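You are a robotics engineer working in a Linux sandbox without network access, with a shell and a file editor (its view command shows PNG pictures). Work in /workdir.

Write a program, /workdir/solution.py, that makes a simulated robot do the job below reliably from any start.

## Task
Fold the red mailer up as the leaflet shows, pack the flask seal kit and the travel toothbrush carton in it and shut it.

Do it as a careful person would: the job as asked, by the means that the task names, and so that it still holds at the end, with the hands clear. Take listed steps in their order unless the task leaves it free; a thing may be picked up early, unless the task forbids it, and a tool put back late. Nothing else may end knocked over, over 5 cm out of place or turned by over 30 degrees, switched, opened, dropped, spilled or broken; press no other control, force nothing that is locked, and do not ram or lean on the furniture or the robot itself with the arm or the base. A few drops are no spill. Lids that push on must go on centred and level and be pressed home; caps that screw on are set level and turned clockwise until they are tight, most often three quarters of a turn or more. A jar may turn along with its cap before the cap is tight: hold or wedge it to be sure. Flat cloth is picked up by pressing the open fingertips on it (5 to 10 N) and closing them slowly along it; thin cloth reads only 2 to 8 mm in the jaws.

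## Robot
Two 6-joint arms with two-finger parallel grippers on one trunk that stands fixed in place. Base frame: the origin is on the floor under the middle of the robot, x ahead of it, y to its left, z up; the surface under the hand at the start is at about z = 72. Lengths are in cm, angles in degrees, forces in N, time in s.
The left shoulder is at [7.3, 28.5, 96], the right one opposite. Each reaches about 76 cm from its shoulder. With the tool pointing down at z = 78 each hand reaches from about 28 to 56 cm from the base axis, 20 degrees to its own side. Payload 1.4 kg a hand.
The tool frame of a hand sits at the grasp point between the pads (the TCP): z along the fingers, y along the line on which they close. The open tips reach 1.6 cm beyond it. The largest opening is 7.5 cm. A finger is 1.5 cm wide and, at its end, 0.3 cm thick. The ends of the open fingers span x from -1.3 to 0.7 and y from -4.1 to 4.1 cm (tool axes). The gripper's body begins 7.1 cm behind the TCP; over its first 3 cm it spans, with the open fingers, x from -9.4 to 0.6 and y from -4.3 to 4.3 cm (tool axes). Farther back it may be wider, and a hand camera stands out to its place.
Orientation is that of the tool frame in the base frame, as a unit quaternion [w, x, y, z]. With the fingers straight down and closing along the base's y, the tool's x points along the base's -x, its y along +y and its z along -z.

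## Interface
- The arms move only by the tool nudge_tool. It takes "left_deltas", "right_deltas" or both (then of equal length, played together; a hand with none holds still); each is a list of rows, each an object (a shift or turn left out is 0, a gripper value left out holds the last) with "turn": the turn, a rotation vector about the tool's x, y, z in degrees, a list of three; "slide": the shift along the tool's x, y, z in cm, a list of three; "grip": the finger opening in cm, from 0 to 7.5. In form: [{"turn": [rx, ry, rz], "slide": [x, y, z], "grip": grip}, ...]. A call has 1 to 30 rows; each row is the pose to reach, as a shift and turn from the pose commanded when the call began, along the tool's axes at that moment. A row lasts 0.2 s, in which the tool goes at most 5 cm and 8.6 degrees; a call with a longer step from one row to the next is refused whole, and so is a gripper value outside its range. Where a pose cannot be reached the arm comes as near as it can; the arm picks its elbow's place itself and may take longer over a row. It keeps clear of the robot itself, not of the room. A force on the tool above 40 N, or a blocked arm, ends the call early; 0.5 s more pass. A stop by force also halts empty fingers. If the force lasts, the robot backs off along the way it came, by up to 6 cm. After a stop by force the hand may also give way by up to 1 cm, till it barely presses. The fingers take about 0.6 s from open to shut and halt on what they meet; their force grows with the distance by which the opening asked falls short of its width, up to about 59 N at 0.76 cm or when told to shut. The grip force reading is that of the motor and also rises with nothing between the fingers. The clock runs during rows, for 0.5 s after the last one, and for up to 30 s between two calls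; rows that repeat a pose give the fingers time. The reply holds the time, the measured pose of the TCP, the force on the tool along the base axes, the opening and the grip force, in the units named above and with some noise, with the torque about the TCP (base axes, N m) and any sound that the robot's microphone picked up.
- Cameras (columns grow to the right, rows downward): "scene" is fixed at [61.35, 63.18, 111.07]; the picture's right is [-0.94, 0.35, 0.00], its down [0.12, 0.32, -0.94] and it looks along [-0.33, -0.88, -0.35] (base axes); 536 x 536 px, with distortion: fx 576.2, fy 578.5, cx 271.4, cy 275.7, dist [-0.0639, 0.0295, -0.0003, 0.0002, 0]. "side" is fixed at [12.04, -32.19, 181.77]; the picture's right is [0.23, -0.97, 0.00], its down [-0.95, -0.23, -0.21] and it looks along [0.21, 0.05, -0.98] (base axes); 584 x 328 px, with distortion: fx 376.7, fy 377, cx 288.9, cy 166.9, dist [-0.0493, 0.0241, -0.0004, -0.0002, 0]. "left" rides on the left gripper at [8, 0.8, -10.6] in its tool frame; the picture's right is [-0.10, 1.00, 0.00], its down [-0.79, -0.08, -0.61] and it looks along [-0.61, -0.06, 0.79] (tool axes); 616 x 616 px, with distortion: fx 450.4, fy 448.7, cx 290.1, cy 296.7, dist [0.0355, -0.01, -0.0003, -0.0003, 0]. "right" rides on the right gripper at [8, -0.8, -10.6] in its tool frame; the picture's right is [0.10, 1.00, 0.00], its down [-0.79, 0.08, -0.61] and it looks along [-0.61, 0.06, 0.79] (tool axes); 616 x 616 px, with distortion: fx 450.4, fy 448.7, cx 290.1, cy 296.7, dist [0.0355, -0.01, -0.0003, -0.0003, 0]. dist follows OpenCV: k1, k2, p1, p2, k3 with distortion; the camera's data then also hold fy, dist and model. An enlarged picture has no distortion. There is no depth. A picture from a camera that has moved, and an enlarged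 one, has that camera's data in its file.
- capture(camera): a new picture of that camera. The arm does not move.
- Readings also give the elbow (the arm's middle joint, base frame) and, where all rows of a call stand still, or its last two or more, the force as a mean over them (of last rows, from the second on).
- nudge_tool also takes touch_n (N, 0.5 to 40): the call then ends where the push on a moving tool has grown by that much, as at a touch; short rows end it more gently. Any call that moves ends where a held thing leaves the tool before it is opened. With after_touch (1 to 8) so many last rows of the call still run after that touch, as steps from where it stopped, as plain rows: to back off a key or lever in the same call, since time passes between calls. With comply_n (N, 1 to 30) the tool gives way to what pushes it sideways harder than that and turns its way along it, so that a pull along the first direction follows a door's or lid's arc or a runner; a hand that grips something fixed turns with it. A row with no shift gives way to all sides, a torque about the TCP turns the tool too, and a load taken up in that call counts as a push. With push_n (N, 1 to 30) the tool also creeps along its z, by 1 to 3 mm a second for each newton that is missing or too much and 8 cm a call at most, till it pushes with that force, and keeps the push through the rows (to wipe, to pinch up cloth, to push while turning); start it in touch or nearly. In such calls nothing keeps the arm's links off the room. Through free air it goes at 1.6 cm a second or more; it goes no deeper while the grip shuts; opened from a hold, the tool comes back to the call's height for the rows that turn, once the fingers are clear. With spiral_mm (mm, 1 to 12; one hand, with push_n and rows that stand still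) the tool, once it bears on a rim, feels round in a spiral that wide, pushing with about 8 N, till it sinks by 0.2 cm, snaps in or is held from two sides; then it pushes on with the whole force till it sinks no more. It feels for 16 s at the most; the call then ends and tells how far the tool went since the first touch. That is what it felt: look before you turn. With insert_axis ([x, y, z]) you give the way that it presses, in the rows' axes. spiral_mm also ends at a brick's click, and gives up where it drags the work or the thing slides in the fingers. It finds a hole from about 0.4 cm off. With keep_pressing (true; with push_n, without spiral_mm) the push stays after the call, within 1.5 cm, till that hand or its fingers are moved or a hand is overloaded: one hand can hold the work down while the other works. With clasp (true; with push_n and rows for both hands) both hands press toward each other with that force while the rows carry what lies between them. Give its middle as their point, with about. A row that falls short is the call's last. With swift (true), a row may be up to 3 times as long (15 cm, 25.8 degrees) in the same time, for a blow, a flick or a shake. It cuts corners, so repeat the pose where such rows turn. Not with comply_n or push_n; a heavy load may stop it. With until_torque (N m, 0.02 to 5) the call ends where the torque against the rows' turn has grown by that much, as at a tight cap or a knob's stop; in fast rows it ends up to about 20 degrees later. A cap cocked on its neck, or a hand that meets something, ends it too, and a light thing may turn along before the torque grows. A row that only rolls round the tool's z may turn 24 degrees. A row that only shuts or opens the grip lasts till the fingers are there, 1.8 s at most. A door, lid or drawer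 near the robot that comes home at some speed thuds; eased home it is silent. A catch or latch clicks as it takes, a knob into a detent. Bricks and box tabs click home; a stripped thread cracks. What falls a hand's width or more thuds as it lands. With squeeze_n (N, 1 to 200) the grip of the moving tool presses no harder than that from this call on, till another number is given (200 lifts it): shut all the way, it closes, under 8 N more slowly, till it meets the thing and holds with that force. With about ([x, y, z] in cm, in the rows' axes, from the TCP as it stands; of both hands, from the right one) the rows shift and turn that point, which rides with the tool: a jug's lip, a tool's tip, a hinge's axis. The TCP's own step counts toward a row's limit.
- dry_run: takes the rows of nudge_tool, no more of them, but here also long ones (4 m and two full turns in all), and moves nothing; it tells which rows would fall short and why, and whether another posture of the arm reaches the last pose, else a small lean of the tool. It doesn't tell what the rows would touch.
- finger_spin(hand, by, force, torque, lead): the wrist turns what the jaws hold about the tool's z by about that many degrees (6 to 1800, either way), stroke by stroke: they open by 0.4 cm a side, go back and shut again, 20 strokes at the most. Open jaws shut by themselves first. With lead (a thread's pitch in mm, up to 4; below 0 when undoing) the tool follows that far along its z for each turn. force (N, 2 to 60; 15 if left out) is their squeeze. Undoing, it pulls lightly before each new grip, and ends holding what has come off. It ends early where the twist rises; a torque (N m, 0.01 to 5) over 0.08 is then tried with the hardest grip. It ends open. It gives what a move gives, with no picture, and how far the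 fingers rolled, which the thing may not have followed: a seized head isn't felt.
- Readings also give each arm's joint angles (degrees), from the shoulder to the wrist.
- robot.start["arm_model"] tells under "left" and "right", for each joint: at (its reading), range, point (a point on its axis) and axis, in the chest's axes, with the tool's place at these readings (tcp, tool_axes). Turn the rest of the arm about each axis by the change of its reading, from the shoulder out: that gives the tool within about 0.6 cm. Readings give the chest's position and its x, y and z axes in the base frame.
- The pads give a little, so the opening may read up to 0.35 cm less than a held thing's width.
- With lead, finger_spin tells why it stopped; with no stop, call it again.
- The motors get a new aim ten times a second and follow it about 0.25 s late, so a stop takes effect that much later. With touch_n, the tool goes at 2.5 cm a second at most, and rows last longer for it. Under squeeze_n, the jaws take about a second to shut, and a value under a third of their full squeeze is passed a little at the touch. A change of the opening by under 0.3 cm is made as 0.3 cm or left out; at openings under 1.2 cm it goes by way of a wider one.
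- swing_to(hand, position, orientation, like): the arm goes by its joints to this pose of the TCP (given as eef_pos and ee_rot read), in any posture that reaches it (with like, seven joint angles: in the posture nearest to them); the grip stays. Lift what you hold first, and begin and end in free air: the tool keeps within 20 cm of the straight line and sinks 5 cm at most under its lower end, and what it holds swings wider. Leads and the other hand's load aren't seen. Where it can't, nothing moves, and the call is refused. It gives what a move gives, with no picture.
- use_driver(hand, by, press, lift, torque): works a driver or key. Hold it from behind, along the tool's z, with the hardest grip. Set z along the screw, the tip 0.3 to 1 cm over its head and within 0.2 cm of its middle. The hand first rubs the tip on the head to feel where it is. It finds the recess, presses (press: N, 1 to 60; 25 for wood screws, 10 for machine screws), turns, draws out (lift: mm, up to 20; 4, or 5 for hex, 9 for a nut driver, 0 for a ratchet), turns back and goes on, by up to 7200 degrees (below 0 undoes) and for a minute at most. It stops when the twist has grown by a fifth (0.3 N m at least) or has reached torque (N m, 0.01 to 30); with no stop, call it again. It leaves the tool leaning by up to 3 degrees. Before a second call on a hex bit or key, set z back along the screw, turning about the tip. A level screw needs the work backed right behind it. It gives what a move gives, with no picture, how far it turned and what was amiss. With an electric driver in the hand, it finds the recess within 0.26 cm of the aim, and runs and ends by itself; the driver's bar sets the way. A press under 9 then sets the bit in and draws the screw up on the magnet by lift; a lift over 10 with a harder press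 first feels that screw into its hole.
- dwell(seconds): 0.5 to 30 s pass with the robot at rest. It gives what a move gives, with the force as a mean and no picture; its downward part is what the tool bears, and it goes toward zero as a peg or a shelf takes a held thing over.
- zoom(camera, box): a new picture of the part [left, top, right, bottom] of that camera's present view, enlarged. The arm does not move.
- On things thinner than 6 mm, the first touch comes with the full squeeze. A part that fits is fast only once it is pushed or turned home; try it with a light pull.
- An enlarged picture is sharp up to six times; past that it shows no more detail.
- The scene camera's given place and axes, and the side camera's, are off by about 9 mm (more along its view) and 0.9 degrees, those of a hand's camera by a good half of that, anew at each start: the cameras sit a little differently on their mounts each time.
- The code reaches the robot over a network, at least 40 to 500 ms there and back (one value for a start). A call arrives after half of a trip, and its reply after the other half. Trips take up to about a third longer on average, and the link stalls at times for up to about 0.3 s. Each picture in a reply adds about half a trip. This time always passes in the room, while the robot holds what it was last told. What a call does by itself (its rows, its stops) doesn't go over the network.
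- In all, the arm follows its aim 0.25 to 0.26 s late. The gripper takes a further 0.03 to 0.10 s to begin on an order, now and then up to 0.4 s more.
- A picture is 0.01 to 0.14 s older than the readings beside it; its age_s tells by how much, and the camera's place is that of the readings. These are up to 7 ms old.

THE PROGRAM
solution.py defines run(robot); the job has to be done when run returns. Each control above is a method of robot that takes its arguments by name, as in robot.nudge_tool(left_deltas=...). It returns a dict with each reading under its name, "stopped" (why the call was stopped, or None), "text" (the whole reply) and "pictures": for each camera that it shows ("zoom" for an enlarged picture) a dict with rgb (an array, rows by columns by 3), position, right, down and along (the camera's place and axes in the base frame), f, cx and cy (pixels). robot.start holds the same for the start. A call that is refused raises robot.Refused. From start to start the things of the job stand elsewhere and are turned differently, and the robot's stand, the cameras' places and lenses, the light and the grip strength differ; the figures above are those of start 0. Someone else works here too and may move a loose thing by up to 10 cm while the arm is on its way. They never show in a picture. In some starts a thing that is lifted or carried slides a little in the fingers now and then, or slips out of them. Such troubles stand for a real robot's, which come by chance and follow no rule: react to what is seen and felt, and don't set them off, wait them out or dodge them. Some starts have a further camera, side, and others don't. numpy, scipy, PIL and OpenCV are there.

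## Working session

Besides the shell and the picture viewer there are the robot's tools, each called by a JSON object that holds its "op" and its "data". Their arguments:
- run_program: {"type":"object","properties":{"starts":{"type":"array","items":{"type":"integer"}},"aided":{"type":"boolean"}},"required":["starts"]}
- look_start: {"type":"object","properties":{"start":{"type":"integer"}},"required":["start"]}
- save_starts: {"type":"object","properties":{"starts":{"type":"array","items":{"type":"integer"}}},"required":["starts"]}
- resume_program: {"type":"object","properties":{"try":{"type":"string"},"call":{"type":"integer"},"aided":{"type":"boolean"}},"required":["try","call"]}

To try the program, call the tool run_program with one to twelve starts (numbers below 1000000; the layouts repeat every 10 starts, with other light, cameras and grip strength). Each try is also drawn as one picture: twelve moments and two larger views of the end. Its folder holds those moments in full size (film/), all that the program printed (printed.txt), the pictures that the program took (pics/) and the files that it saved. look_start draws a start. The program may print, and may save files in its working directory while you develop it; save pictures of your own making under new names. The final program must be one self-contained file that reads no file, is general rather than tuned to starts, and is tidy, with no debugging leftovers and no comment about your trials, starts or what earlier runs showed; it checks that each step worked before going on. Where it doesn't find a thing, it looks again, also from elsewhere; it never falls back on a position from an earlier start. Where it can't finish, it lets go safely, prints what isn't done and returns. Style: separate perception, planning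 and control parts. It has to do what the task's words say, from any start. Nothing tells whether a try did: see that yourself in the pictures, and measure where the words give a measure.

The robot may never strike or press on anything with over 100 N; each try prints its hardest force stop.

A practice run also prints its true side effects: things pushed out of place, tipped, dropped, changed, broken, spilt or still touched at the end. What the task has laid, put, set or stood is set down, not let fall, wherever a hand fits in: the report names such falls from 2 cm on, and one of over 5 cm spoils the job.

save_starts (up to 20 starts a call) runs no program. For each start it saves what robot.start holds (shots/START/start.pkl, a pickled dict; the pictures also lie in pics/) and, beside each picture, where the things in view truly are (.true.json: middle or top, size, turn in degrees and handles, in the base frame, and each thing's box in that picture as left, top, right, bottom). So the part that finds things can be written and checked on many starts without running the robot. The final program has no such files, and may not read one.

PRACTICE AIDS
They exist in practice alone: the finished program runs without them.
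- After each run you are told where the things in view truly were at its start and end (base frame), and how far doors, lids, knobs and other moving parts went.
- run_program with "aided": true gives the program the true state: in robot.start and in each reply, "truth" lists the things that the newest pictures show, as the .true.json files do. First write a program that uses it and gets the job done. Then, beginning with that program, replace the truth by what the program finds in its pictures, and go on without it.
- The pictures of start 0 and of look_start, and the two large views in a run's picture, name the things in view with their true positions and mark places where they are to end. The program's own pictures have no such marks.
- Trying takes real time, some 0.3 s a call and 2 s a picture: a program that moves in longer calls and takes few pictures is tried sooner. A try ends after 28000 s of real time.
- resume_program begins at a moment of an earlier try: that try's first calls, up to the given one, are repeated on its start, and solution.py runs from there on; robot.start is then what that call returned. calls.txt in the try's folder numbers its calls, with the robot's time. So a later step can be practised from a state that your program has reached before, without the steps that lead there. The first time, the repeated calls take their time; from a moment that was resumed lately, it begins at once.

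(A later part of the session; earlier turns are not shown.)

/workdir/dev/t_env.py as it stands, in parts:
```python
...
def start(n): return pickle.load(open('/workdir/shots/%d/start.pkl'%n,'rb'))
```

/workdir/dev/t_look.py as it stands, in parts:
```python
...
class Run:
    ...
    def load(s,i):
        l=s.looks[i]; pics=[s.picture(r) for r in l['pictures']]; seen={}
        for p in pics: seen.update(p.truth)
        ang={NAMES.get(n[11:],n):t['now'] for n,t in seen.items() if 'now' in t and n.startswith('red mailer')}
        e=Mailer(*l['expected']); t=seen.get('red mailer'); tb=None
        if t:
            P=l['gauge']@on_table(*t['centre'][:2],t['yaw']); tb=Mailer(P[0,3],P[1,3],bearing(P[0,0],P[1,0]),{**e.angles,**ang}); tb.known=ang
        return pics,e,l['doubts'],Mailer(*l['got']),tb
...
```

{"op": "run_program", "data": {"starts": [10,11,12,15,16,17,18], "aided": true}}

```text
start 10: the program ran to its end; ended at 233 s after 98 calls; force stops 0; side effects: none; picture: runs/083_start10/film.png
truly, at the start (base frame, cm): red mailer middle [34.9, -13.3, 72.1], turned -64.0 degrees; flask seal kit middle [46.3, 14.6, 72.9], turned 47.0 degrees; red mailer inside top [35.3, -13.2, 72.3], turned -64.0 degrees; travel toothbrush carton middle [29.6, -39.0, 72.9], turned 44.0 degrees; red mailer right inner wall middle [43.7, -31.2, 72.1], turned to -0.0 degrees (shut 90.0, open 0.0); red mailer right wall top middle [42.2, -28.1, 72.1], turned to -0.0 degrees (shut 90.0, open 0.0); red mailer right outer wall middle [40.7, -25.0, 72.1], turned to -0.0 degrees (shut 90.0, open 0.0); red mailer right front ear middle [32.8, -27.5, 72.1], turned to -0.0 degrees (shut 90.0, open 0.0); red mailer left wall top middle [27.6, 1.4, 72.1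], turned to -0.0 degrees (shut 90.0, open 0.0); red mailer left outer wall middle [29.2, -1.7, 72.1], turned to -0.0 degrees (shut 90.0, open 0.0); red mailer left inner wall middle [26.1, 4.5, 72.1], turned to -0.0 degrees (shut 90.0, open 0.0); red mailer right back ear middle [47.4, -20.3, 72.1], turned to 0.0 degrees (shut 90.0, open 0.0); red mailer left back ear middle [37.0, 0.8, 72.1], turned to 0.0 degrees (shut 90.0, open 0.0); red mailer left front ear middle [22.4, -6.4, 72.1], turned to -0.0 degrees (shut 90.0, open 0.0); red mailer front wall middle [27.5, -17.0, 72.1], turned to 0.0 degrees (shut 90.0, open 0.0); red mailer left lid wing middle [44.8, 3.8, 72.1], turned to 0.0 degrees (shut 90.0, open 0.0)
truly, at the end (base frame, cm): red mailer middle [34.9, -13.3, 72.1], turned -64.0 degrees; flask seal kit middle [42.6, 41.6, 72.9], turned 0.0 degrees; red mailer inside top [35.3, -13.2, 72.3], turned -64.0 degrees; travel toothbrush carton middle [26.8, -43.9, 72.9], turned 44.0 degrees; red mailer right front ear middle [32.8, -27.5, 72.1], turned to -0.0 degrees (shut 90.0, open 0.0); red mailer right inner wall middle [43.7, -31.2, 72.1], turned to -0.0 degrees (shut 90.0, open 0.0); red mailer right wall top middle [42.2, -28.1, 72.1], turned to -0.0 degrees (shut 90.0, open 0.0); red mailer right outer wall middle [40.7, -25.0, 72.1], turned to -0.0 degrees (shut 90.0, open 0.0); red mailer front wall middle [27.5, -17.0, 72.1], turned to 0.0 degrees (shut 90.0, open 0.0); red mailer left inner wall middle [26.1, 4.5, 72.1], turned to -0.0 degrees (shut 90.0, open 0.0); red mailer right back ear middle [47.4, -20.3, 72.1], turned to 0.0 degrees (shut 90.0, open 0.0); red mailer left lid wing middle [44.8, 3.8, 72.1], turned to 0.0 degrees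 (shut 90.0, open 0.0); red mailer left wall top middle [27.6, 1.4, 72.1], turned to -0.0 degrees (shut 90.0, open 0.0); red mailer left back ear middle [37.0, 0.8, 72.1], turned to 0.0 degrees (shut 90.0, open 0.0); leaflet middle [66.0, -54.8, 85.3], turned -92.0 degrees; red mailer left outer wall middle [29.2, -1.7, 72.1], turned to -0.0 degrees (shut 90.0, open 0.0)
truly, parts that move: red mailer right inner wall turns from 90 (shut) to 0 (open) degrees: -0 at the start, -0 to -0 on the way, -0 at the end; red mailer right wall top turns from 90 (shut) to 0 (open) degrees: -0 at the start, -0 to -0 on the way, -0 at the end; red mailer right outer wall turns from 90 (shut) to 0 (open) degrees: -0 at the start, -0 to -0 on the way, -0 at the end; red mailer right front ear turns from 90 (shut) to 0 (open) degrees: -0 at the start, -0 to -0 on the way, -0 at the end; red mailer left wall top turns from 90 (shut) to 0 (open) degrees: -0 at the start, -0 to -0 on the way, -0 at the end; red mailer left outer wall turns from 90 (shut) to 0 (open) degrees: -0 at the start, -0 to -0 on the way, -0 at the end; red mailer left inner wall turns from 90 (shut) to 0 (open) degrees: -0 at the start, -0 to -0 on the way, -0 at the end; red mailer right back ear turns from 90 (shut) to 0 (open) degrees: 0 at the start, 0 to 0 on the way, 0 at the end

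start 11: the program ran to its end; ended at 1009 s after 359 calls; force stops 0; side effects: none; picture: runs/083_start11/film.png
truly, at the start (base frame, cm): red mailer middle [44.7, -8.7, 72.1], turned -168.0 degrees; flask seal kit middle [47.6, 17.2, 72.9], turned -114.0 degrees; red mailer inside top [44.8, -9.1, 72.3], turned -168.0 degrees; travel toothbrush carton middle [41.7, -53.1, 72.9], turned -21.0 degrees; red mailer right lid wing middle [37.4, -27.1, 72.1], turned to 0.0 degrees (shut 90.0, open 0.0)
truly, at the end (base frame, cm): red mailer middle [41.7, -1.0, 72.1], turned -91.0 degrees; flask seal kit middle [42.8, 41.6, 72.9], turned -180.0 degrees; red mailer inside top [42.1, -1.1, 72.3], turned -91.0 degrees; travel toothbrush carton middle [41.7, -53.1, 72.9], turned -21.0 degrees; red mailer left lid wing middle [47.3, 9.9, 83.4], turned to 1.3 degrees (shut 90.0, open 0.0); red mailer right front ear middle [38.4, -11.1, 75.3], turned to 75.4 degrees (shut 90.0, open 0.0); red mailer right lid wing middle [47.1, -12.1, 83.4], turned to 0.0 degrees (shut 90.0, open 0.0); red mailer right back ear middle [44.6, -10.6, 75.2], turned to 89.4 degrees (shut 90.0, open 0.0); red mailer front wall middle [36.3, -1.0, 75.3], turned to 85.2 degrees (shut 90.0, open 0.0); red mailer left inner wall middle [42.0, 18.1, 75.8], turned to 1.3 degrees (shut 90.0, open 0.0); red mailer right outer wall middle [41.6, -14.0, 72.2], turned to 0.6 degrees (shut 90.0, open 0.0); red mailer left wall top middle [41.9, 15.0, 74.5], turned to 1.3 degrees (shut 90.0, open 0.0); red mailer left back ear middle [44.9, 8.6, 75.2], turned to 84.5 degrees (shut 90.0, open 0.0); red mailer lid middle [47.2, -1.1, 83.4], turned to 1.1 degrees (shut 90.0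, open 0.0); red mailer right wall top middle [41.5, -17.5, 72.2], turned to -0.0 degrees (shut 90.0, open 0.0); red mailer left outer wall middle [41.9, 11.8, 73.3], turned to 20.6 degrees (shut 90.0, open 0.0)
truly, parts that move: red mailer right lid wing turns from 90 (shut) to 0 (open) degrees: 0 at the start, 0 to 0.1 on the way, 0 at the end; red mailer right back ear turns from 90 (shut) to 0 (open) degrees: 0 at the start, -28.1 to 150.8 on the way, 89.4 at the end; red mailer tuck flap turns from 90 (shut) to 0 (open) degrees: -0 at the start, -0 to 1.2 on the way, 1.1 at the end; red mailer lid turns from 90 (shut) to 0 (open) degrees: -0 at the start, -2 to 2 on the way, 1.1 at the end; red mailer right wall top turns from 90 (shut) to 0 (open) degrees: -0 at the start, -0 to -0 on the way, -0 at the end; red mailer right inner wall turns from 90 (shut) to 0 (open) degrees: -0 at the start, -0 to -0 on the way, -0 at the end; red mailer right outer wall turns from 90 (shut) to 0 (open) degrees: -0 at the start, -0 to 2.5 on the way, 0.6 at the end; red mailer back wall turns from 90 (shut) to 0 (open) degrees: -0 at the start, -0 to 147.1 on the way, 87.9 at the end

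start 12: the program ran to its end; ended at 219 s after 83 calls; force stops 0; side effects: none; picture: runs/083_start12/film.png
truly, at the start (base frame, cm): red mailer middle [45.7, -7.1, 72.1], turned -82.0 degrees; flask seal kit middle [49.7, 29.4, 72.9], turned -55.0 degrees; red mailer inside top [46.1, -7.1, 72.3], turned -82.0 degrees; travel toothbrush carton middle [35.4, -37.1, 72.9], turned -119.0 degrees; red mailer front wall middle [37.5, -8.2, 72.1], turned to 0.0 degrees (shut 90.0, open 0.0); red mailer right front ear middle [39.2, -19.8, 72.1], turned to -0.0 degrees (shut 90.0, open 0.0); red mailer left front ear middle [36.1, 3.5, 72.1], turned to -0.0 degrees (shut 90.0, open 0.0); red mailer right outer wall middle [47.4, -20.0, 72.1], turned to -0.0 degrees (shut 90.0, open 0.0); red mailer right wall top middle [47.9, -23.5, 72.1], turned to -0.0 degrees (shut 90.0, open 0.0); red mailer right inner wall middle [48.3, -26.8, 72.1], turned to -0.0 degrees (shut 90.0, open 0.0); red mailer left outer wall middle [44.0, 5.8, 72.1], turned to -0.0 degrees (shut 90.0, open 0.0); red mailer back wall middle [54.0, -6.0, 72.1], turned to -0.0 degrees (shut 90.0, open 0.0); red mailer right back ear middle [55.3, -17.7, 72.1], turned to 0.0 degrees (shut 90.0, open 0.0); red mailer left wall top middle [43.6, 9.2, 72.1], turned to -0.0 degrees (shut 90.0, open 0.0); red mailer left inner wall middle [43.1, 12.6, 72.1], turned to -0.0 degrees (shut 90.0, open 0.0); red mailer left back ear middle [52.3, 5.6, 72.1], turned to 0.0 degrees (shut 90.0, open 0.0)
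truly, at the end (base frame, cm): red mailer middle [45.7, -7.1, 72.1], turned -82.0 degrees; flask seal kit middle [41.2, 41.9, 72.9], turned 0.0 degrees; red mailer inside top [46.1, -7.1, 72.3], turned -82.0 degrees; travel toothbrush carton middle [35.4, -37.1, 72.9], turned -119.0 degrees; red mailer right inner wall middle [48.3, -26.8, 72.1], turned to -0.0 degrees (shut 90.0, open 0.0); red mailer right front ear middle [39.2, -19.8, 72.1], turned to -0.0 degrees (shut 90.0, open 0.0); red mailer right wall top middle [47.9, -23.5, 72.1], turned to -0.0 degrees (shut 90.0, open 0.0); red mailer right outer wall middle [47.4, -20.0, 72.1], turned to -0.0 degrees (shut 90.0, open 0.0); red mailer left inner wall middle [43.1, 12.6, 72.1], turned to -0.0 degrees (shut 90.0, open 0.0); red mailer front wall middle [37.5, -8.2, 72.1], turned to 0.0 degrees (shut 90.0, open 0.0); red mailer right back ear middle [55.3, -17.7, 72.1], turned to 0.0 degrees (shut 90.0, open 0.0); red mailer left wall top middle [43.6, 9.2, 72.1], turned to -0.0 degrees (shut 90.0, open 0.0); red mailer left front ear middle [36.1, 3.5, 72.1], turned to -0.0 degrees (shut 90.0, open 0.0); red mailer left outer wall middle [44.0, 5.8, 72.1], turned to -0.0 degrees (shut 90.0, open 0.0); red mailer left back ear middle [52.3, 5.6, 72.1], turned to 0.0 degrees (shut 90.0, open 0.0); red mailer right lid wing middle [63.5, -15.9, 72.1], turned to 0.0 degrees (shut 90.0, open 0.0)
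truly, parts that move: red mailer front wall turns from 90 (shut) to 0 (open) degrees: 0 at the start, 0 to 0 on the way, 0 at the end; red mailer right front ear turns from 90 (shut) to 0 (open) degrees: -0 at the start, -0 to -0 on the way, -0 at the end; red mailer left front ear turns from 90 (shut) to 0 (open) degrees: -0 at the start, -0 to -0 on the way, -0 at the end; red mailer right outer wall turns from 90 (shut) to 0 (open) degrees: -0 at the start, -0 to -0 on the way, -0 at the end; red mailer right wall top turns from 90 (shut) to 0 (open) degrees: -0 at the start, -0 to -0 on the way, -0 at the end; red mailer right inner wall turns from 90 (shut) to 0 (open) degrees: -0 at the start, -0 to -0 on the way, -0 at the end; red mailer left outer wall turns from 90 (shut) to 0 (open) degrees: -0 at the start, -0 to -0 on the way, -0 at the end; red mailer back wall turns from 90 (shut) to 0 (open) degrees: -0 at the start, -0 to -0 on the way, -0 at the end

start 15: the program ran to its end; ended at 231 s after 98 calls; force stops 0; side effects: none; picture: runs/083_start15/film.png
truly, at the start (base frame, cm): red mailer middle [37.6, -3.2, 72.1], turned -121.0 degrees; flask seal kit middle [39.0, 17.9, 72.9], turned 44.0 degrees; red mailer inside top [37.9, -3.4, 72.3], turned -121.0 degrees; travel toothbrush carton middle [36.4, -32.4, 72.9], turned -157.0 degrees; red mailer right back ear middle [38.6, -17.5, 72.1], turned to 0.0 degrees (shut 90.0, open 0.0); red mailer left front ear middle [36.5, 11.1, 72.1], turned to -0.0 degrees (shut 90.0, open 0.0); red mailer right outer wall middle [31.0, -14.4, 72.1], turned to -0.0 degrees (shut 90.0, open 0.0); red mailer right wall top middle [29.2, -17.4, 72.1], turned to -0.0 degrees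 (shut 90.0, open 0.0); red mailer front wall middle [30.4, 1.0, 72.1], turned to 0.0 degrees (shut 90.0, open 0.0); red mailer right inner wall middle [27.5, -20.3, 72.1], turned to -0.0 degrees (shut 90.0, open 0.0); red mailer right lid wing middle [46.1, -21.0, 72.1], turned to 0.0 degrees (shut 90.0, open 0.0); red mailer left outer wall middle [44.2, 8.0, 72.1], turned to -0.0 degrees (shut 90.0, open 0.0); red mailer left wall top middle [45.9, 11.0, 72.1], turned to -0.0 degrees (shut 90.0, open 0.0); red mailer back wall middle [44.7, -7.4, 72.1], turned to -0.0 degrees (shut 90.0, open 0.0); red mailer right front ear middle [24.6, -9.2, 72.1], turned to -0.0 degrees (shut 90.0, open 0.0); red mailer left inner wall middle [47.7, 13.9, 72.1], turned to -0.0 degrees (shut 90.0, open 0.0)
truly, at the end (base frame, cm): red mailer middle [37.6, -3.2, 72.1], turned -121.0 degrees; flask seal kit middle [42.4, 42.7, 72.9], turned 1.0 degrees; red mailer inside top [37.9, -3.4, 72.3], turned -121.0 degrees; travel toothbrush carton middle [36.4, -32.4, 72.9], turned -157.0 degrees; red mailer right inner wall middle [27.5, -20.3, 72.1], turned to -0.0 degrees (shut 90.0, open 0.0); red mailer right back ear middle [38.6, -17.5, 72.1], turned to 0.0 degrees (shut 90.0, open 0.0); red mailer right wall top middle [29.2, -17.4, 72.1], turned to -0.0 degrees (shut 90.0, open 0.0); red mailer right lid wing middle [46.1, -21.0, 72.1], turned to 0.0 degrees (shut 90.0, open 0.0); red mailer right outer wall middle [31.0, -14.4, 72.1], turned to -0.0 degrees (shut 90.0, open 0.0); red mailer right front ear middle [24.6, -9.2, 72.1], turned to -0.0 degrees (shut 90.0, open 0.0); red mailer back wall middle [44.7, -7.4, 72.1], turned to -0.0 degrees (shut 90.0, open 0.0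); red mailer lid middle [51.7, -11.6, 72.1], turned to -0.0 degrees (shut 90.0, open 0.0); red mailer tuck flap middle [58.4, -15.5, 72.1], turned to -0.0 degrees (shut 90.0, open 0.0); red mailer left front ear middle [36.5, 11.1, 72.1], turned to -0.0 degrees (shut 90.0, open 0.0); red mailer front wall middle [30.4, 1.0, 72.1], turned to 0.0 degrees (shut 90.0, open 0.0); red mailer left inner wall middle [47.7, 13.9, 72.1], turned to -0.0 degrees (shut 90.0, open 0.0)
truly, parts that move: red mailer right back ear turns from 90 (shut) to 0 (open) degrees: 0 at the start, 0 to 0 on the way, 0 at the end; red mailer left front ear turns from 90 (shut) to 0 (open) degrees: -0 at the start, -0 to -0 on the way, -0 at the end; red mailer right outer wall turns from 90 (shut) to 0 (open) degrees: -0 at the start, -0 to -0 on the way, -0 at the end; red mailer right wall top turns from 90 (shut) to 0 (open) degrees: -0 at the start, -0 to -0 on the way, -0 at the end; red mailer front wall turns from 90 (shut) to 0 (open) degrees: 0 at the start, 0 to 0 on the way, 0 at the end; red mailer right inner wall turns from 90 (shut) to 0 (open) degrees: -0 at the start, -0 to -0 on the way, -0 at the end; red mailer right lid wing turns from 90 (shut) to 0 (open) degrees: 0 at the start, 0 to 0 on the way, 0 at the end; red mailer left outer wall turns from 90 (shut) to 0 (open) degrees: -0 at the start, -0 to -0 on the way, -0 at the end

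start 16: the program ran to its end; ended at 220 s after 85 calls; force stops 0; side effects: none; picture: runs/083_start16/film.png
truly, at the start (base frame, cm): red mailer middle [44.7, -3.1, 72.1], turned 180.0 degrees; flask seal kit middle [55.3, 23.2, 72.9], turned 89.0 degrees; red mailer inside top [44.7, -3.5, 72.3], turned 180.0 degrees; travel toothbrush carton middle [39.6, -40.7, 72.9], turned 108.0 degrees; red mailer right lid wing middle [33.7, -19.5, 72.1], turned to 0.0 degrees (shut 90.0, open 0.0); red mailer right back ear middle [33.0, -11.2, 72.1], turned to 0.0 degrees (shut 90.0, open 0.0); red mailer lid middle [44.7, -19.5, 72.1], turned to -0.0 degrees (shut 90.0, open 0.0); red mailer back wall middle [44.7, -11.4, 72.1], turned to -0.0 degrees (shut 90.0, open 0.0); red mailer tuck flap middle [44.7, -27.3, 72.1], turned to -0.0 degrees (shut 90.0, open 0.0); red mailer right outer wall middle [31.7, -3.1, 72.1], turned to -0.0 degrees (shut 90.0, open 0.0); red mailer right wall top middle [28.2, -3.1, 72.1], turned to -0.0 degrees (shut 90.0, open 0.0); red mailer right inner wall middle [24.8, -3.1, 72.1], turned to -0.0 degrees (shut 90.0, open 0.0); red mailer left lid wing middle [55.7, -19.5, 72.1], turned to 0.0 degrees (shut 90.0, open 0.0); red mailer left back ear middle [56.5, -11.3, 72.1], turned to 0.0 degrees (shut 90.0, open 0.0); red mailer right front ear middle [33.0, 5.1, 72.1], turned to -0.0 degrees (shut 90.0, open 0.0); red mailer front wall middle [44.7, 5.2, 72.1], turned to 0.0 degrees (shut 90.0, open 0.0)
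truly, at the end (base frame, cm): red mailer middle [44.7, -3.1, 72.1], turned 180.0 degrees; flask seal kit middle [43.0, 41.8, 72.9], turned 0.0 degrees; red mailer inside top [44.7, -3.5, 72.3], turned 180.0 degrees; travel toothbrush carton middle [39.6, -40.7, 72.9], turned 108.0 degrees; red mailer tuck flap middle [44.7, -27.3, 72.1], turned to -0.0 degrees (shut 90.0, open 0.0); red mailer right lid wing middle [33.7, -19.5, 72.1], turned to 0.0 degrees (shut 90.0, open 0.0); red mailer lid middle [44.7, -19.5, 72.1], turned to -0.0 degrees (shut 90.0, open 0.0); red mailer left lid wing middle [55.7, -19.5, 72.1], turned to 0.0 degrees (shut 90.0, open 0.0); red mailer right back ear middle [33.0, -11.2, 72.1], turned to 0.0 degrees (shut 90.0, open 0.0); red mailer back wall middle [44.7, -11.4, 72.1], turned to -0.0 degrees (shut 90.0, open 0.0); red mailer left back ear middle [56.5, -11.3, 72.1], turned to 0.0 degrees (shut 90.0, open 0.0); red mailer right front ear middle [33.0, 5.1, 72.1], turned to -0.0 degrees (shut 90.0, open 0.0); leaflet middle [72.7, -43.6, 85.3], turned -93.0 degrees; red mailer front wall middle [44.7, 5.2, 72.1], turned to 0.0 degrees (shut 90.0, open 0.0); red mailer right outer wall middle [31.7, -3.1, 72.1], turned to -0.0 degrees (shut 90.0, open 0.0); red mailer right wall top middle [28.2, -3.1, 72.1], turned to -0.0 degrees (shut 90.0, open 0.0)
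truly, parts that move: red mailer right lid wing turns from 90 (shut) to 0 (open) degrees: 0 at the start, 0 to 0 on the way, 0 at the end; red mailer right back ear turns from 90 (shut) to 0 (open) degrees: 0 at the start, 0 to 0 on the way, 0 at the end; red mailer lid turns from 90 (shut) to 0 (open) degrees: -0 at the start, -0 to -0 on the way, -0 at the end; red mailer back wall turns from 90 (shut) to 0 (open) degrees: -0 at the start, -0 to -0 on the way, -0 at the end; red mailer tuck flap turns from 90 (shut) to 0 (open) degrees: -0 at the start, -0 to -0 on the way, -0 at the end; red mailer right outer wall turns from 90 (shut) to 0 (open) degrees: -0 at the start, -0 to -0 on the way, -0 at the end; red mailer right wall top turns from 90 (shut) to 0 (open) degrees: -0 at the start, -0 to -0 on the way, -0 at the end; red mailer right inner wall turns from 90 (shut) to 0 (open) degrees: -0 at the start, -0 to -0 on the way, -0 at the end

start 17: the program ran to its end; ended at 212 s after 86 calls; force stops 0; side effects: none; picture: runs/083_start17/film.png
truly, at the start (base frame, cm): red mailer middle [45.8, -12.2, 72.1], turned -125.0 degrees; flask seal kit middle [41.7, 11.8, 72.9], turned -44.0 degrees; red mailer inside top [46.2, -12.5, 72.3], turned -125.0 degrees; travel toothbrush carton middle [46.1, -41.4, 72.9], turned -32.0 degrees; red mailer front wall middle [39.1, -7.5, 72.1], turned to 0.0 degrees (shut 90.0, open 0.0); red mailer left front ear middle [45.9, 2.1, 72.1], turned to -0.0 degrees (shut 90.0, open 0.0); red mailer right front ear middle [32.4, -17.1, 72.1], turned to -0.0 degrees (shut 90.0, open 0.0); red mailer left outer wall middle [53.3, -1.6, 72.1], turned to -0.0 degrees (shut 90.0, open 0.0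); red mailer right outer wall middle [38.4, -22.9, 72.1], turned to -0.0 degrees (shut 90.0, open 0.0); red mailer left wall top middle [55.3, 1.3, 72.1], turned to -0.0 degrees (shut 90.0, open 0.0); red mailer right wall top middle [36.4, -25.7, 72.1], turned to -0.0 degrees (shut 90.0, open 0.0); red mailer right inner wall middle [34.4, -28.5, 72.1], turned to -0.0 degrees (shut 90.0, open 0.0); red mailer left inner wall middle [57.3, 4.0, 72.1], turned to -0.0 degrees (shut 90.0, open 0.0); red mailer back wall middle [52.7, -17.0, 72.1], turned to -0.0 degrees (shut 90.0, open 0.0); red mailer left back ear middle [59.3, -7.3, 72.1], turned to 0.0 degrees (shut 90.0, open 0.0); red mailer right back ear middle [45.8, -26.5, 72.1], turned to 0.0 degrees (shut 90.0, open 0.0)
truly, at the end (base frame, cm): red mailer middle [45.8, -12.2, 72.1], turned -125.0 degrees; flask seal kit middle [41.8, 41.7, 72.9], turned -1.0 degrees; red mailer inside top [46.2, -12.5, 72.3], turned -125.0 degrees; travel toothbrush carton middle [46.1, -41.4, 72.9], turned -32.0 degrees; red mailer right inner wall middle [34.4, -28.5, 72.1], turned to -0.0 degrees (shut 90.0, open 0.0); red mailer right wall top middle [36.4, -25.7, 72.1], turned to -0.0 degrees (shut 90.0, open 0.0); red mailer right back ear middle [45.8, -26.5, 72.1], turned to 0.0 degrees (shut 90.0, open 0.0); red mailer right outer wall middle [38.4, -22.9, 72.1], turned to -0.0 degrees (shut 90.0, open 0.0); red mailer right lid wing middle [53.0, -30.7, 72.1], turned to 0.0 degrees (shut 90.0, open 0.0); red mailer right front ear middle [32.4, -17.1, 72.1], turned to -0.0 degrees (shut 90.0, open 0.0); red mailer back wall middle [52.7, -17.0, 72.1], turned to -0.0 degrees (shut 90.0, open 0.0); red mailer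 lid middle [59.3, -21.7, 72.1], turned to -0.0 degrees (shut 90.0, open 0.0); red mailer tuck flap middle [65.7, -26.2, 72.1], turned to -0.0 degrees (shut 90.0, open 0.0); red mailer front wall middle [39.1, -7.5, 72.1], turned to 0.0 degrees (shut 90.0, open 0.0); red mailer left front ear middle [45.9, 2.1, 72.1], turned to -0.0 degrees (shut 90.0, open 0.0); leaflet middle [77.4, -52.3, 85.3], turned -108.0 degrees
truly, parts that move: red mailer front wall turns from 90 (shut) to 0 (open) degrees: 0 at the start, 0 to 0 on the way, 0 at the end; red mailer left front ear turns from 90 (shut) to 0 (open) degrees: -0 at the start, -0 to -0 on the way, -0 at the end; red mailer right front ear turns from 90 (shut) to 0 (open) degrees: -0 at the start, -0 to -0 on the way, -0 at the end; red mailer left outer wall turns from 90 (shut) to 0 (open) degrees: -0 at the start, -0 to -0 on the way, -0 at the end; red mailer right outer wall turns from 90 (shut) to 0 (open) degrees: -0 at the start, -0 to -0 on the way, -0 at the end; red mailer left wall top turns from 90 (shut) to 0 (open) degrees: -0 at the start, -0 to -0 on the way, -0 at the end; red mailer right wall top turns from 90 (shut) to 0 (open) degrees: -0 at the start, -0 to -0 on the way, -0 at the end; red mailer right inner wall turns from 90 (shut) to 0 (open) degrees: -0 at the start, -0 to -0 on the way, -0 at the end

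start 18: the program ran to its end; ended at 200 s after 82 calls; force stops 0; side effects: none; picture: runs/083_start18/film.png
truly, at the start (base frame, cm): red mailer middle [35.9, 4.5, 72.1], turned -110.0 degrees; flask seal kit middle [39.1, 36.9, 72.9], turned 34.0 degrees; red mailer inside top [36.3, 4.4, 72.3], turned -110.0 degrees; travel toothbrush carton middle [41.0, -35.6, 72.9], turned 34.0 degrees; red mailer right wall top middle [30.3, -10.9, 72.1], turned to -0.0 degrees (shut 90.0, open 0.0); red mailer right outer wall middle [31.5, -7.7, 72.1], turned to -0.0 degrees (shut 90.0, open 0.0); red mailer right inner wall middle [29.1, -14.1, 72.1], turned to -0.0 degrees (shut 90.0, open 0.0); red mailer right back ear middle [39.5, -9.3, 72.1], turned to 0.0 degrees (shut 90.0, open 0.0); red mailer right front ear middle [24.2, -3.7, 72.1], turned to -0.0 degrees (shut 90.0, open 0.0); red mailer right lid wing middle [47.6, -11.4, 72.1], turned to 0.0 degrees (shut 90.0, open 0.0); red mailer back wall middle [43.7, 1.7, 72.1], turned to -0.0 degrees (shut 90.0, open 0.0); red mailer front wall middle [28.2, 7.4, 72.1], turned to 0.0 degrees (shut 90.0, open 0.0); red mailer lid middle [51.4, -1.1, 72.1], turned to -0.0 degrees (shut 90.0, open 0.0); red mailer left back ear middle [47.6, 12.8, 72.1], turned to 0.0 degrees (shut 90.0, open 0.0); red mailer tuck flap middle [58.7, -3.8, 72.1], turned to -0.0 degrees (shut 90.0, open 0.0); red mailer left outer wall middle [40.4, 16.8, 72.1], turned to -0.0 degrees (shut 90.0, open 0.0)
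truly, at the end (base frame, cm): red mailer middle [35.9, 4.5, 72.1], turned -110.0 degrees; flask seal kit middle [42.1, 41.8, 72.9], turned 0.0 degrees; red mailer inside top [36.3, 4.4, 72.3], turned -110.0 degrees; travel toothbrush carton middle [41.0, -35.6, 72.9], turned 34.0 degrees; red mailer left inner wall middle [42.7, 23.2, 72.1], turned to -0.0 degrees (shut 90.0, open 0.0); red mailer left front ear middle [32.3, 18.4, 72.1], turned to -0.0 degrees (shut 90.0, open 0.0); red mailer right inner wall middle [29.1, -14.1, 72.1], turned to -0.0 degrees (shut 90.0, open 0.0); red mailer left wall top middle [41.6, 20.0, 72.1], turned to -0.0 degrees (shut 90.0, open 0.0); red mailer right lid wing middle [47.6, -11.4, 72.1], turned to 0.0 degrees (shut 90.0, open 0.0); red mailer right back ear middle [39.5, -9.3, 72.1], turned to 0.0 degrees (shut 90.0, open 0.0); red mailer right wall top middle [30.3, -10.9, 72.1], turned to -0.0 degrees (shut 90.0, open 0.0); red mailer left outer wall middle [40.4, 16.8, 72.1], turned to -0.0 degrees (shut 90.0, open 0.0); red mailer right outer wall middle [31.5, -7.7, 72.1], turned to -0.0 degrees (shut 90.0, open 0.0); red mailer left back ear middle [47.6, 12.8, 72.1], turned to 0.0 degrees (shut 90.0, open 0.0); red mailer front wall middle [28.2, 7.4, 72.1], turned to 0.0 degrees (shut 90.0, open 0.0); red mailer right front ear middle [24.2, -3.7, 72.1], turned to -0.0 degrees (shut 90.0, open 0.0)
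truly, parts that move: red mailer right wall top turns from 90 (shut) to 0 (open) degrees: -0 at the start, -0 to -0 on the way, -0 at the end; red mailer right outer wall turns from 90 (shut) to 0 (open) degrees: -0 at the start, -0 to -0 on the way, -0 at the end; red mailer right inner wall turns from 90 (shut) to 0 (open) degrees: -0 at the start, -0 to -0 on the way, -0 at the end; red mailer right back ear turns from 90 (shut) to 0 (open) degrees: 0 at the start, 0 to 0 on the way, 0 at the end; red mailer right front ear turns from 90 (shut) to 0 (open) degrees: -0 at the start, -0 to -0 on the way, -0 at the end; red mailer right lid wing turns from 90 (shut) to 0 (open) degrees: 0 at the start, 0 to 0 on the way, 0 at the end; red mailer back wall turns from 90 (shut) to 0 (open) degrees: -0 at the start, -0 to -0 on the way, -0 at the end; red mailer front wall turns from 90 (shut) to 0 (open) degrees: 0 at the start, 0 to 0 on the way, 0 at the end
```

```bash
cd /workdir; dev/lg 83 10 | cut -c1-150; dev/lg 83 12 | tail -8| cut -c1-150; dev/lg 83 11 | tail -32 | cut -c1-170
```

```text
--- 083_start10
>> 1  head pan, tilt: [-18.4, 65.0]
>> 2  head pan, tilt: [-18.4, 65.0]
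>> 3  head pan, tilt: [-18.4, 65.0]
>> 4  head pan, tilt: [-18.4, 65.0]
>> 6  head pan, tilt: [-18.4, 65.0]
>> 8  head pan, tilt: [-18.4, 65.0]
>> 9  head pan, tilt: [-18.4, 65.0]
>> 11  head pan, tilt: [-18.4, 65.0]
>> 13  head pan, tilt: [-18.4, 65.0]
>> 15  head pan, tilt: [-18.4, 65.0]
>> 17  head pan, tilt: [-18.4, 65.0]
>> 19  head pan, tilt: [-18.4, 65.0]
>> 21  head pan, tilt: [-18.4, 65.0]
>> 22  head pan, tilt: [-18.4, 65.0]
>> 24  head pan, tilt: [-18.4, 65.0]
>> 26  head pan, tilt: [-18.4, 65.0]
>> 28  head pan, tilt: [-18.4, 65.0]
>> 29  head pan, tilt: [-18.4, 65.0]
>> 31  head pan, tilt: [-18.4, 65.0]
>> 33  head pan, tilt: [-18.4, 65.0]
>> 35  head pan, tilt: [-18.4, 65.0]
>> 37  head pan, tilt: [-18.4, 65.0]
>> 38  head pan, tilt: [-18.4, 65.0]
>> 40  head pan, tilt: [-18.4, 65.0]
>> 41  head pan, tilt: [-18.4, 65.0]
>> 43  head pan, tilt: [-18.4, 65.0]
>> 45  head pan, tilt: [-18.4, 65.0]
>> 47  head pan, tilt: [-18.4, 65.0]
>> 49  head pan, tilt: [-18.4, 65.0]
>> 51  head pan, tilt: [-18.4, 65.0]
>> 52  head pan, tilt: [-18.4, 65.0]
blank [(20, 1.4), (22, 1.5), (22, 1.5)] 34.7 -12.85 -63.32 true [34.9, -13.3, 72.1] -64.0
>> 54  head pan, tilt: [-18.4, 65.0]
>> 55  head pan, tilt: [-18.4, 65.0]
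#56 green [46.22, 14.75] err [0.45, -0.44] 0 [7.5, 5.2, 1.8]
== _put_aside ['green'] 0 call 56 t 151.9
>> 57 _carry head pan, tilt: [-18.4, 65.0]
>> 58 _carry head pan, tilt: [-18.4, 65.0]
>> 60 _carry head pan, tilt: [-18.4, 65.0]
>> 61 _carry head pan, tilt: [-18.4, 65.0]
>> 62 _carry head pan, tilt: [-18.4, 65.0]
>> 63 _carry head pan, tilt: [-18.4, 65.0]
>> 64 _carry head pan, tilt: [-18.4, 65.0]
>> 65 _carry head pan, tilt: [-18.4, 65.0]
>> 66 _carry head pan, tilt: [-18.4, 65.0]
>> 67 _carry head pan, tilt: [-18.4, 65.0]
>> 68 _carry head pan, tilt: [-18.4, 65.0]
>> 69 _carry head pan, tilt: [-18.4, 65.0]
>> 70 _carry head pan, tilt: [-18.4, 65.0]
>> 71  head pan, tilt: [-18.4, 65.0]
>> 73  head pan, tilt: [-18.4, 65.0]
#74  box 34.6 -12.8 -63 err(-0.1 -0.0 0)   
>> 75  head pan, tilt: [-18.4, 65.0]
#76 green [42.01, 42.13] err [0.27, -0.01] -1 [7.5, 5.2, 1.8]
>> 79  head pan, tilt: [-18.4, 65.0]
>> 81  head pan, tilt: [-18.4, 65.0]
>> 83  head pan, tilt: [-18.4, 65.0]
>> 85  head pan, tilt: [-18.4, 65.0]
>> 87  head pan, tilt: [-18.4, 65.0]
>> 89  head pan, tilt: [-18.4, 65.0]
>> 91  head pan, tilt: [-18.4, 65.0]
>> 92  head pan, tilt: [-18.4, 65.0]
>> 94  head pan, tilt: [-18.4, 65.0]
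#95 purple [26.92, -43.51] err [-0.04, 0.04] -1 [12.5, 3.2, 1.8]
== _put_aside ['purple'] 0 call 95 t 225.6
>> 96 _carry head pan, tilt: [-18.4, 65.0]
FAILED making room can't multiply sequence by non-int of type 'numpy.bool' _put_aside:1769 _carry:1752 hover:1596 go:1124
>> 97  head pan, tilt: [-18.4, 65.0]
>> 98  head pan, tilt: [-18.4, 65.0]
blank [(22, 1.5), (22, 1.5), (22, 1.5)] 46.59 -7.21 -82.54 true [45.7, -7.1, 72.1] -82.0
#55 green [50.59, 29.49] err [-0.35, 0.23] 2 [7.5, 5.2, 1.8]
== _put_aside ['green'] 0 call 55 t 164.9
#74  box 46.6 -7.2 -83 err(-0.1 -0.0 -0)   
#76 green [42.06, 42.12] err [-0.49, 0.28] 1 [7.5, 5.2, 1.8]
#80 purple [36.23, -37.41] err [0.22, -0.3] -0 [12.5, 3.2, 1.8]
== _put_aside ['purple'] 0 call 80 t 212.8
FAILED making room can't multiply sequence by non-int of type 'numpy.bool' _put_aside:1769 _carry:1752 hover:1596 go:1124
== _loosen [] 0 call 93 t 254.3
#122  box 44.0 7.6 178 err(0.0 -0.0 0) tilt2  front=-0/0 back=2/2 
== _loosen [] 1 call 122 t 314.7
#154  box 43.9 7.4 178 err(0.0 -0.2 -0) tilt15  front=24/24 back=16/15 
== _raise_back [] 0 call 154 t 386.6
#161 _raise_back box 43.8 7.3 178 err(-0.0 -0.1 0)  back=16/15 
#176  box 43.9 7.1 177 err(-0.1 -0.1 -0)  back=86/87 beR=-15/-14 beL=-14/-14 
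== _raise_front [] 0 call 176 t 471.7
#185 _raise_front box 43.9 7.4 177 err(-0.1 -0.4 0)   
#200  box 43.9 7.1 177 err(-0.1 -0.1 -0)  front=84/85 feR=-5/-5 feL=-6/-5 
== _turn [(41, 0, -90)] 0 call 200 t 559.0
#215  box 41.0 -0.1 -90 err(0.0 0.1 -1)   
== _fold_ear [1, 'back'] 0 call 215 t 598.1
#222 _fold_ear box 41.0 0.1 -90 err(-0.2 0.1 -0)   
#235  box 41.1 -0.1 -90 err(-0.1 0.1 -1)  back=66/66 beR=90/90 
== _fold_ear [1, 'front'] 0 call 235 t 656.7
#243 _fold_ear box 41.1 0.1 -90 err(-0.2 0.1 -0)   
#256  box 41.3 -0.1 -90 err(-0.2 0.0 -1)  front=68/68 feR=86/86 
== _fold_ear [-1, 'back'] 0 call 256 t 717.3
#263 _fold_ear box 41.2 -0.4 -90 err(0.0 -0.1 -1)   
#276  box 41.3 -0.1 -90 err(-0.1 -0.0 -0)  back=66/66 beL=85/85 
== _fold_ear [-1, 'front'] 0 call 276 t 782.5
#283 _fold_ear box 41.2 -0.3 -90 err(0.1 -0.0 -0)  feR=86/80 
#296  box 42.8 -0.9 -99 err(0.0 0.0 0)  front=79/79 feR=85/75 feL=19/20 
== _fold_ear [-1, 'front'] 1 call 296 t 844.0
#303 _fold_ear box 42.7 -1.0 -100 err(0.1 -0.0 0)  feR=85/75 
#315  box 42.9 -0.6 -100 err(-0.1 0.1 0)  front=78/78 feL=97/97 
== _turn [(41, 0, -90)] 0 call 315 t 905.1
#331  box 41.3 0.2 -89 err(-0.1 -0.0 0)   
== _roll_side [-1] 0 call 331 t 937.8
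#350 _roll_side box 41.3 -0.8 -91 err(0.0 0.1 -0)  oL=21/21 
FAILED rolling the side walls over can't multiply sequence by non-int of type 'numpy.bool' logged:2257 _roll_side:2023 _roll_over:1977 go:1124
```

```bash
cd /workdir; ls dev; python3 - <<'E'
import pickle
for s in (10,11,12):
    d=pickle.load(open('runs/083_start%d/start.pkl'%s,'rb')); print(s,list(d['pictures']),[k for k in d if 'head' in k], d['chest position'])
E
```

```text
a1.py
a2.py
a3.py
a4.py
base0.py
cam.py
e1.py
e10.py
e11.py
e12.py
e13.py
e14.py
e15.py
e16.py
e17.py
e18.py
e19.py
e2.py
e20.py
e21.py
e3.py
e4.py
e5.py
e6.py
e7.py
e8.py
e9.py
ed.py
geo.py
items.py
l2
l3
lg
lib_body.py
lib_box.py
lib_exp.py
lib_fit0.py
lib_geom.py
lv
lw
mk
mk.sh
mk2.sh
mock.py
mock2.py
rect.py
rl.py
s4.py
t_chk.py
t_dp.py
t_dp2.py
t_env.py
t_look.py
t_see.py
tools.py
v.py
vl.py
x_pic.py
x_shim.py
y_drag.py
y_ears.py
y_items.py
y_lid.py
y_side.py
y_walls.py
z_dev.py
10 ['scene', 'right', 'left', 'side'] ['head pan, tilt'] [0.01, -0.01, 96.0]
11 ['scene', 'right', 'left', 'side'] [] [0.0, -0.01, 95.99]
12 ['scene', 'right', 'left', 'side'] [] [0.01, 0.02, 96.02]
```

```bash
cd /workdir; cat dev/mock2.py; python3 - <<'E'
import pickle,numpy as np
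for s in (10,11):
    d=pickle.load(open('runs/083_start%d/start.pkl'%s,'rb'))
    for k in ('scene','side'): print(s,k,{a:np.round(b,2).tolist() for a,b in d['pictures'][k].items() if a in('position','along','f')})
E
```

```text
# kinematic dry run: python3 mock2.py start
import sys,os,pickle,json,glob,time,numpy as np
ns={}; exec(compile(open('/workdir/solution.py').read(),'solution.py','exec'),ns); globals().update(ns)
class Mock:
    class Refused(Exception): pass
    def __init__(s,n):
        s.start=pickle.load(open(f'/workdir/shots/{n}/start.pkl','rb'))
        s.start['truth']=[t for f in glob.glob(f'/workdir/shots/{n}/pics/*.true.json') for t in (lambda j: j if isinstance(j,list) else j['things'])(json.load(open(f)))]
        s.r=dict(s.start,truth=[]); s.A={k:Arm(k,s.start) for k in ('left','right')}; s.T={k:a.raw for k,a in s.A.items()}; s.calls=0; s.t=0
    def put(s,k,T):
        q=s.A[k].kin.solve(T)
        if s.A[k].kin.margin(q)<0: print('mock: short',k,np.round(q))
        s.T[k]=T; s.r[k+'_eef_pos']=T[:3,3].tolist(); s.r[k+'_ee_rot']=np.roll(Rotation.from_matrix(T[:3,:3]).as_quat(),1).tolist()
    def out(s):
        s.calls+=1; s.t+=.5
        return dict(s.r,text='',stopped=None)
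    def swing_to(s,hand,position,orientation,like=None): s.put(hand,pose(Rotation.from_quat(np.roll(orientation,-1)).as_matrix(),position)); return s.out()
    def nudge_tool(s,left_deltas=None,right_deltas=None,**kw):
        s.t+=.2*len(left_deltas or right_deltas)
        for k,rows in (('left',left_deltas),('right',right_deltas)):
            T0=s.T[k]; prev=T0
            for r in rows or []:
                T=T0@pose(from_rotvec(r['turn']),r['slide']); d,a=gap(prev,T); prev=T
                if d>5 or a>8.6: print('mock: row too long',d,a)
                s.put(k,T)
                if 'grip' in r: s.r[k+'_grip_width']=r['grip']
        return s.out()
    def dry_run(s,**kw): return s.out()
    def dwell(s,seconds): s.t+=seconds; return s.out()
    def capture(s,camera): return dict(s.out(),pictures={camera:s.start['pictures'][camera]})
    def zoom(s,camera,box): return dict(s.out(),pictures={'zoom':s.start['pictures'][camera]})
os.makedirs('/tmp/mock',exist_ok=True); os.chdir('/tmp/mock'); open('log.txt','w')
t0=time.time(); m=Mock(int(sys.argv[1])); run(m); print(open('log.txt').read()[-int(sys.argv[2]):] if len(sys.argv)>2 else ''); print('ok',m.calls,'calls',round(m.t),'s robot',round(time.time()-t0),'s cpu')
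10 scene {'position': [1.67, -2.09, 147.24], 'along': [0.4, -0.13, -0.91], 'f': 268.9}
10 side {'position': [43.2, -41.65, 182.61], 'along': [-0.13, 0.11, -0.99], 'f': 242.4}
11 scene {'position': [74.56, 115.05, 132.14], 'along': [-0.2, -0.92, -0.34], 'f': 673.2}
11 side {'position': [-41.0, 46.67, 183.1], 'along': [0.57, -0.43, -0.7], 'f': 418.4}
```

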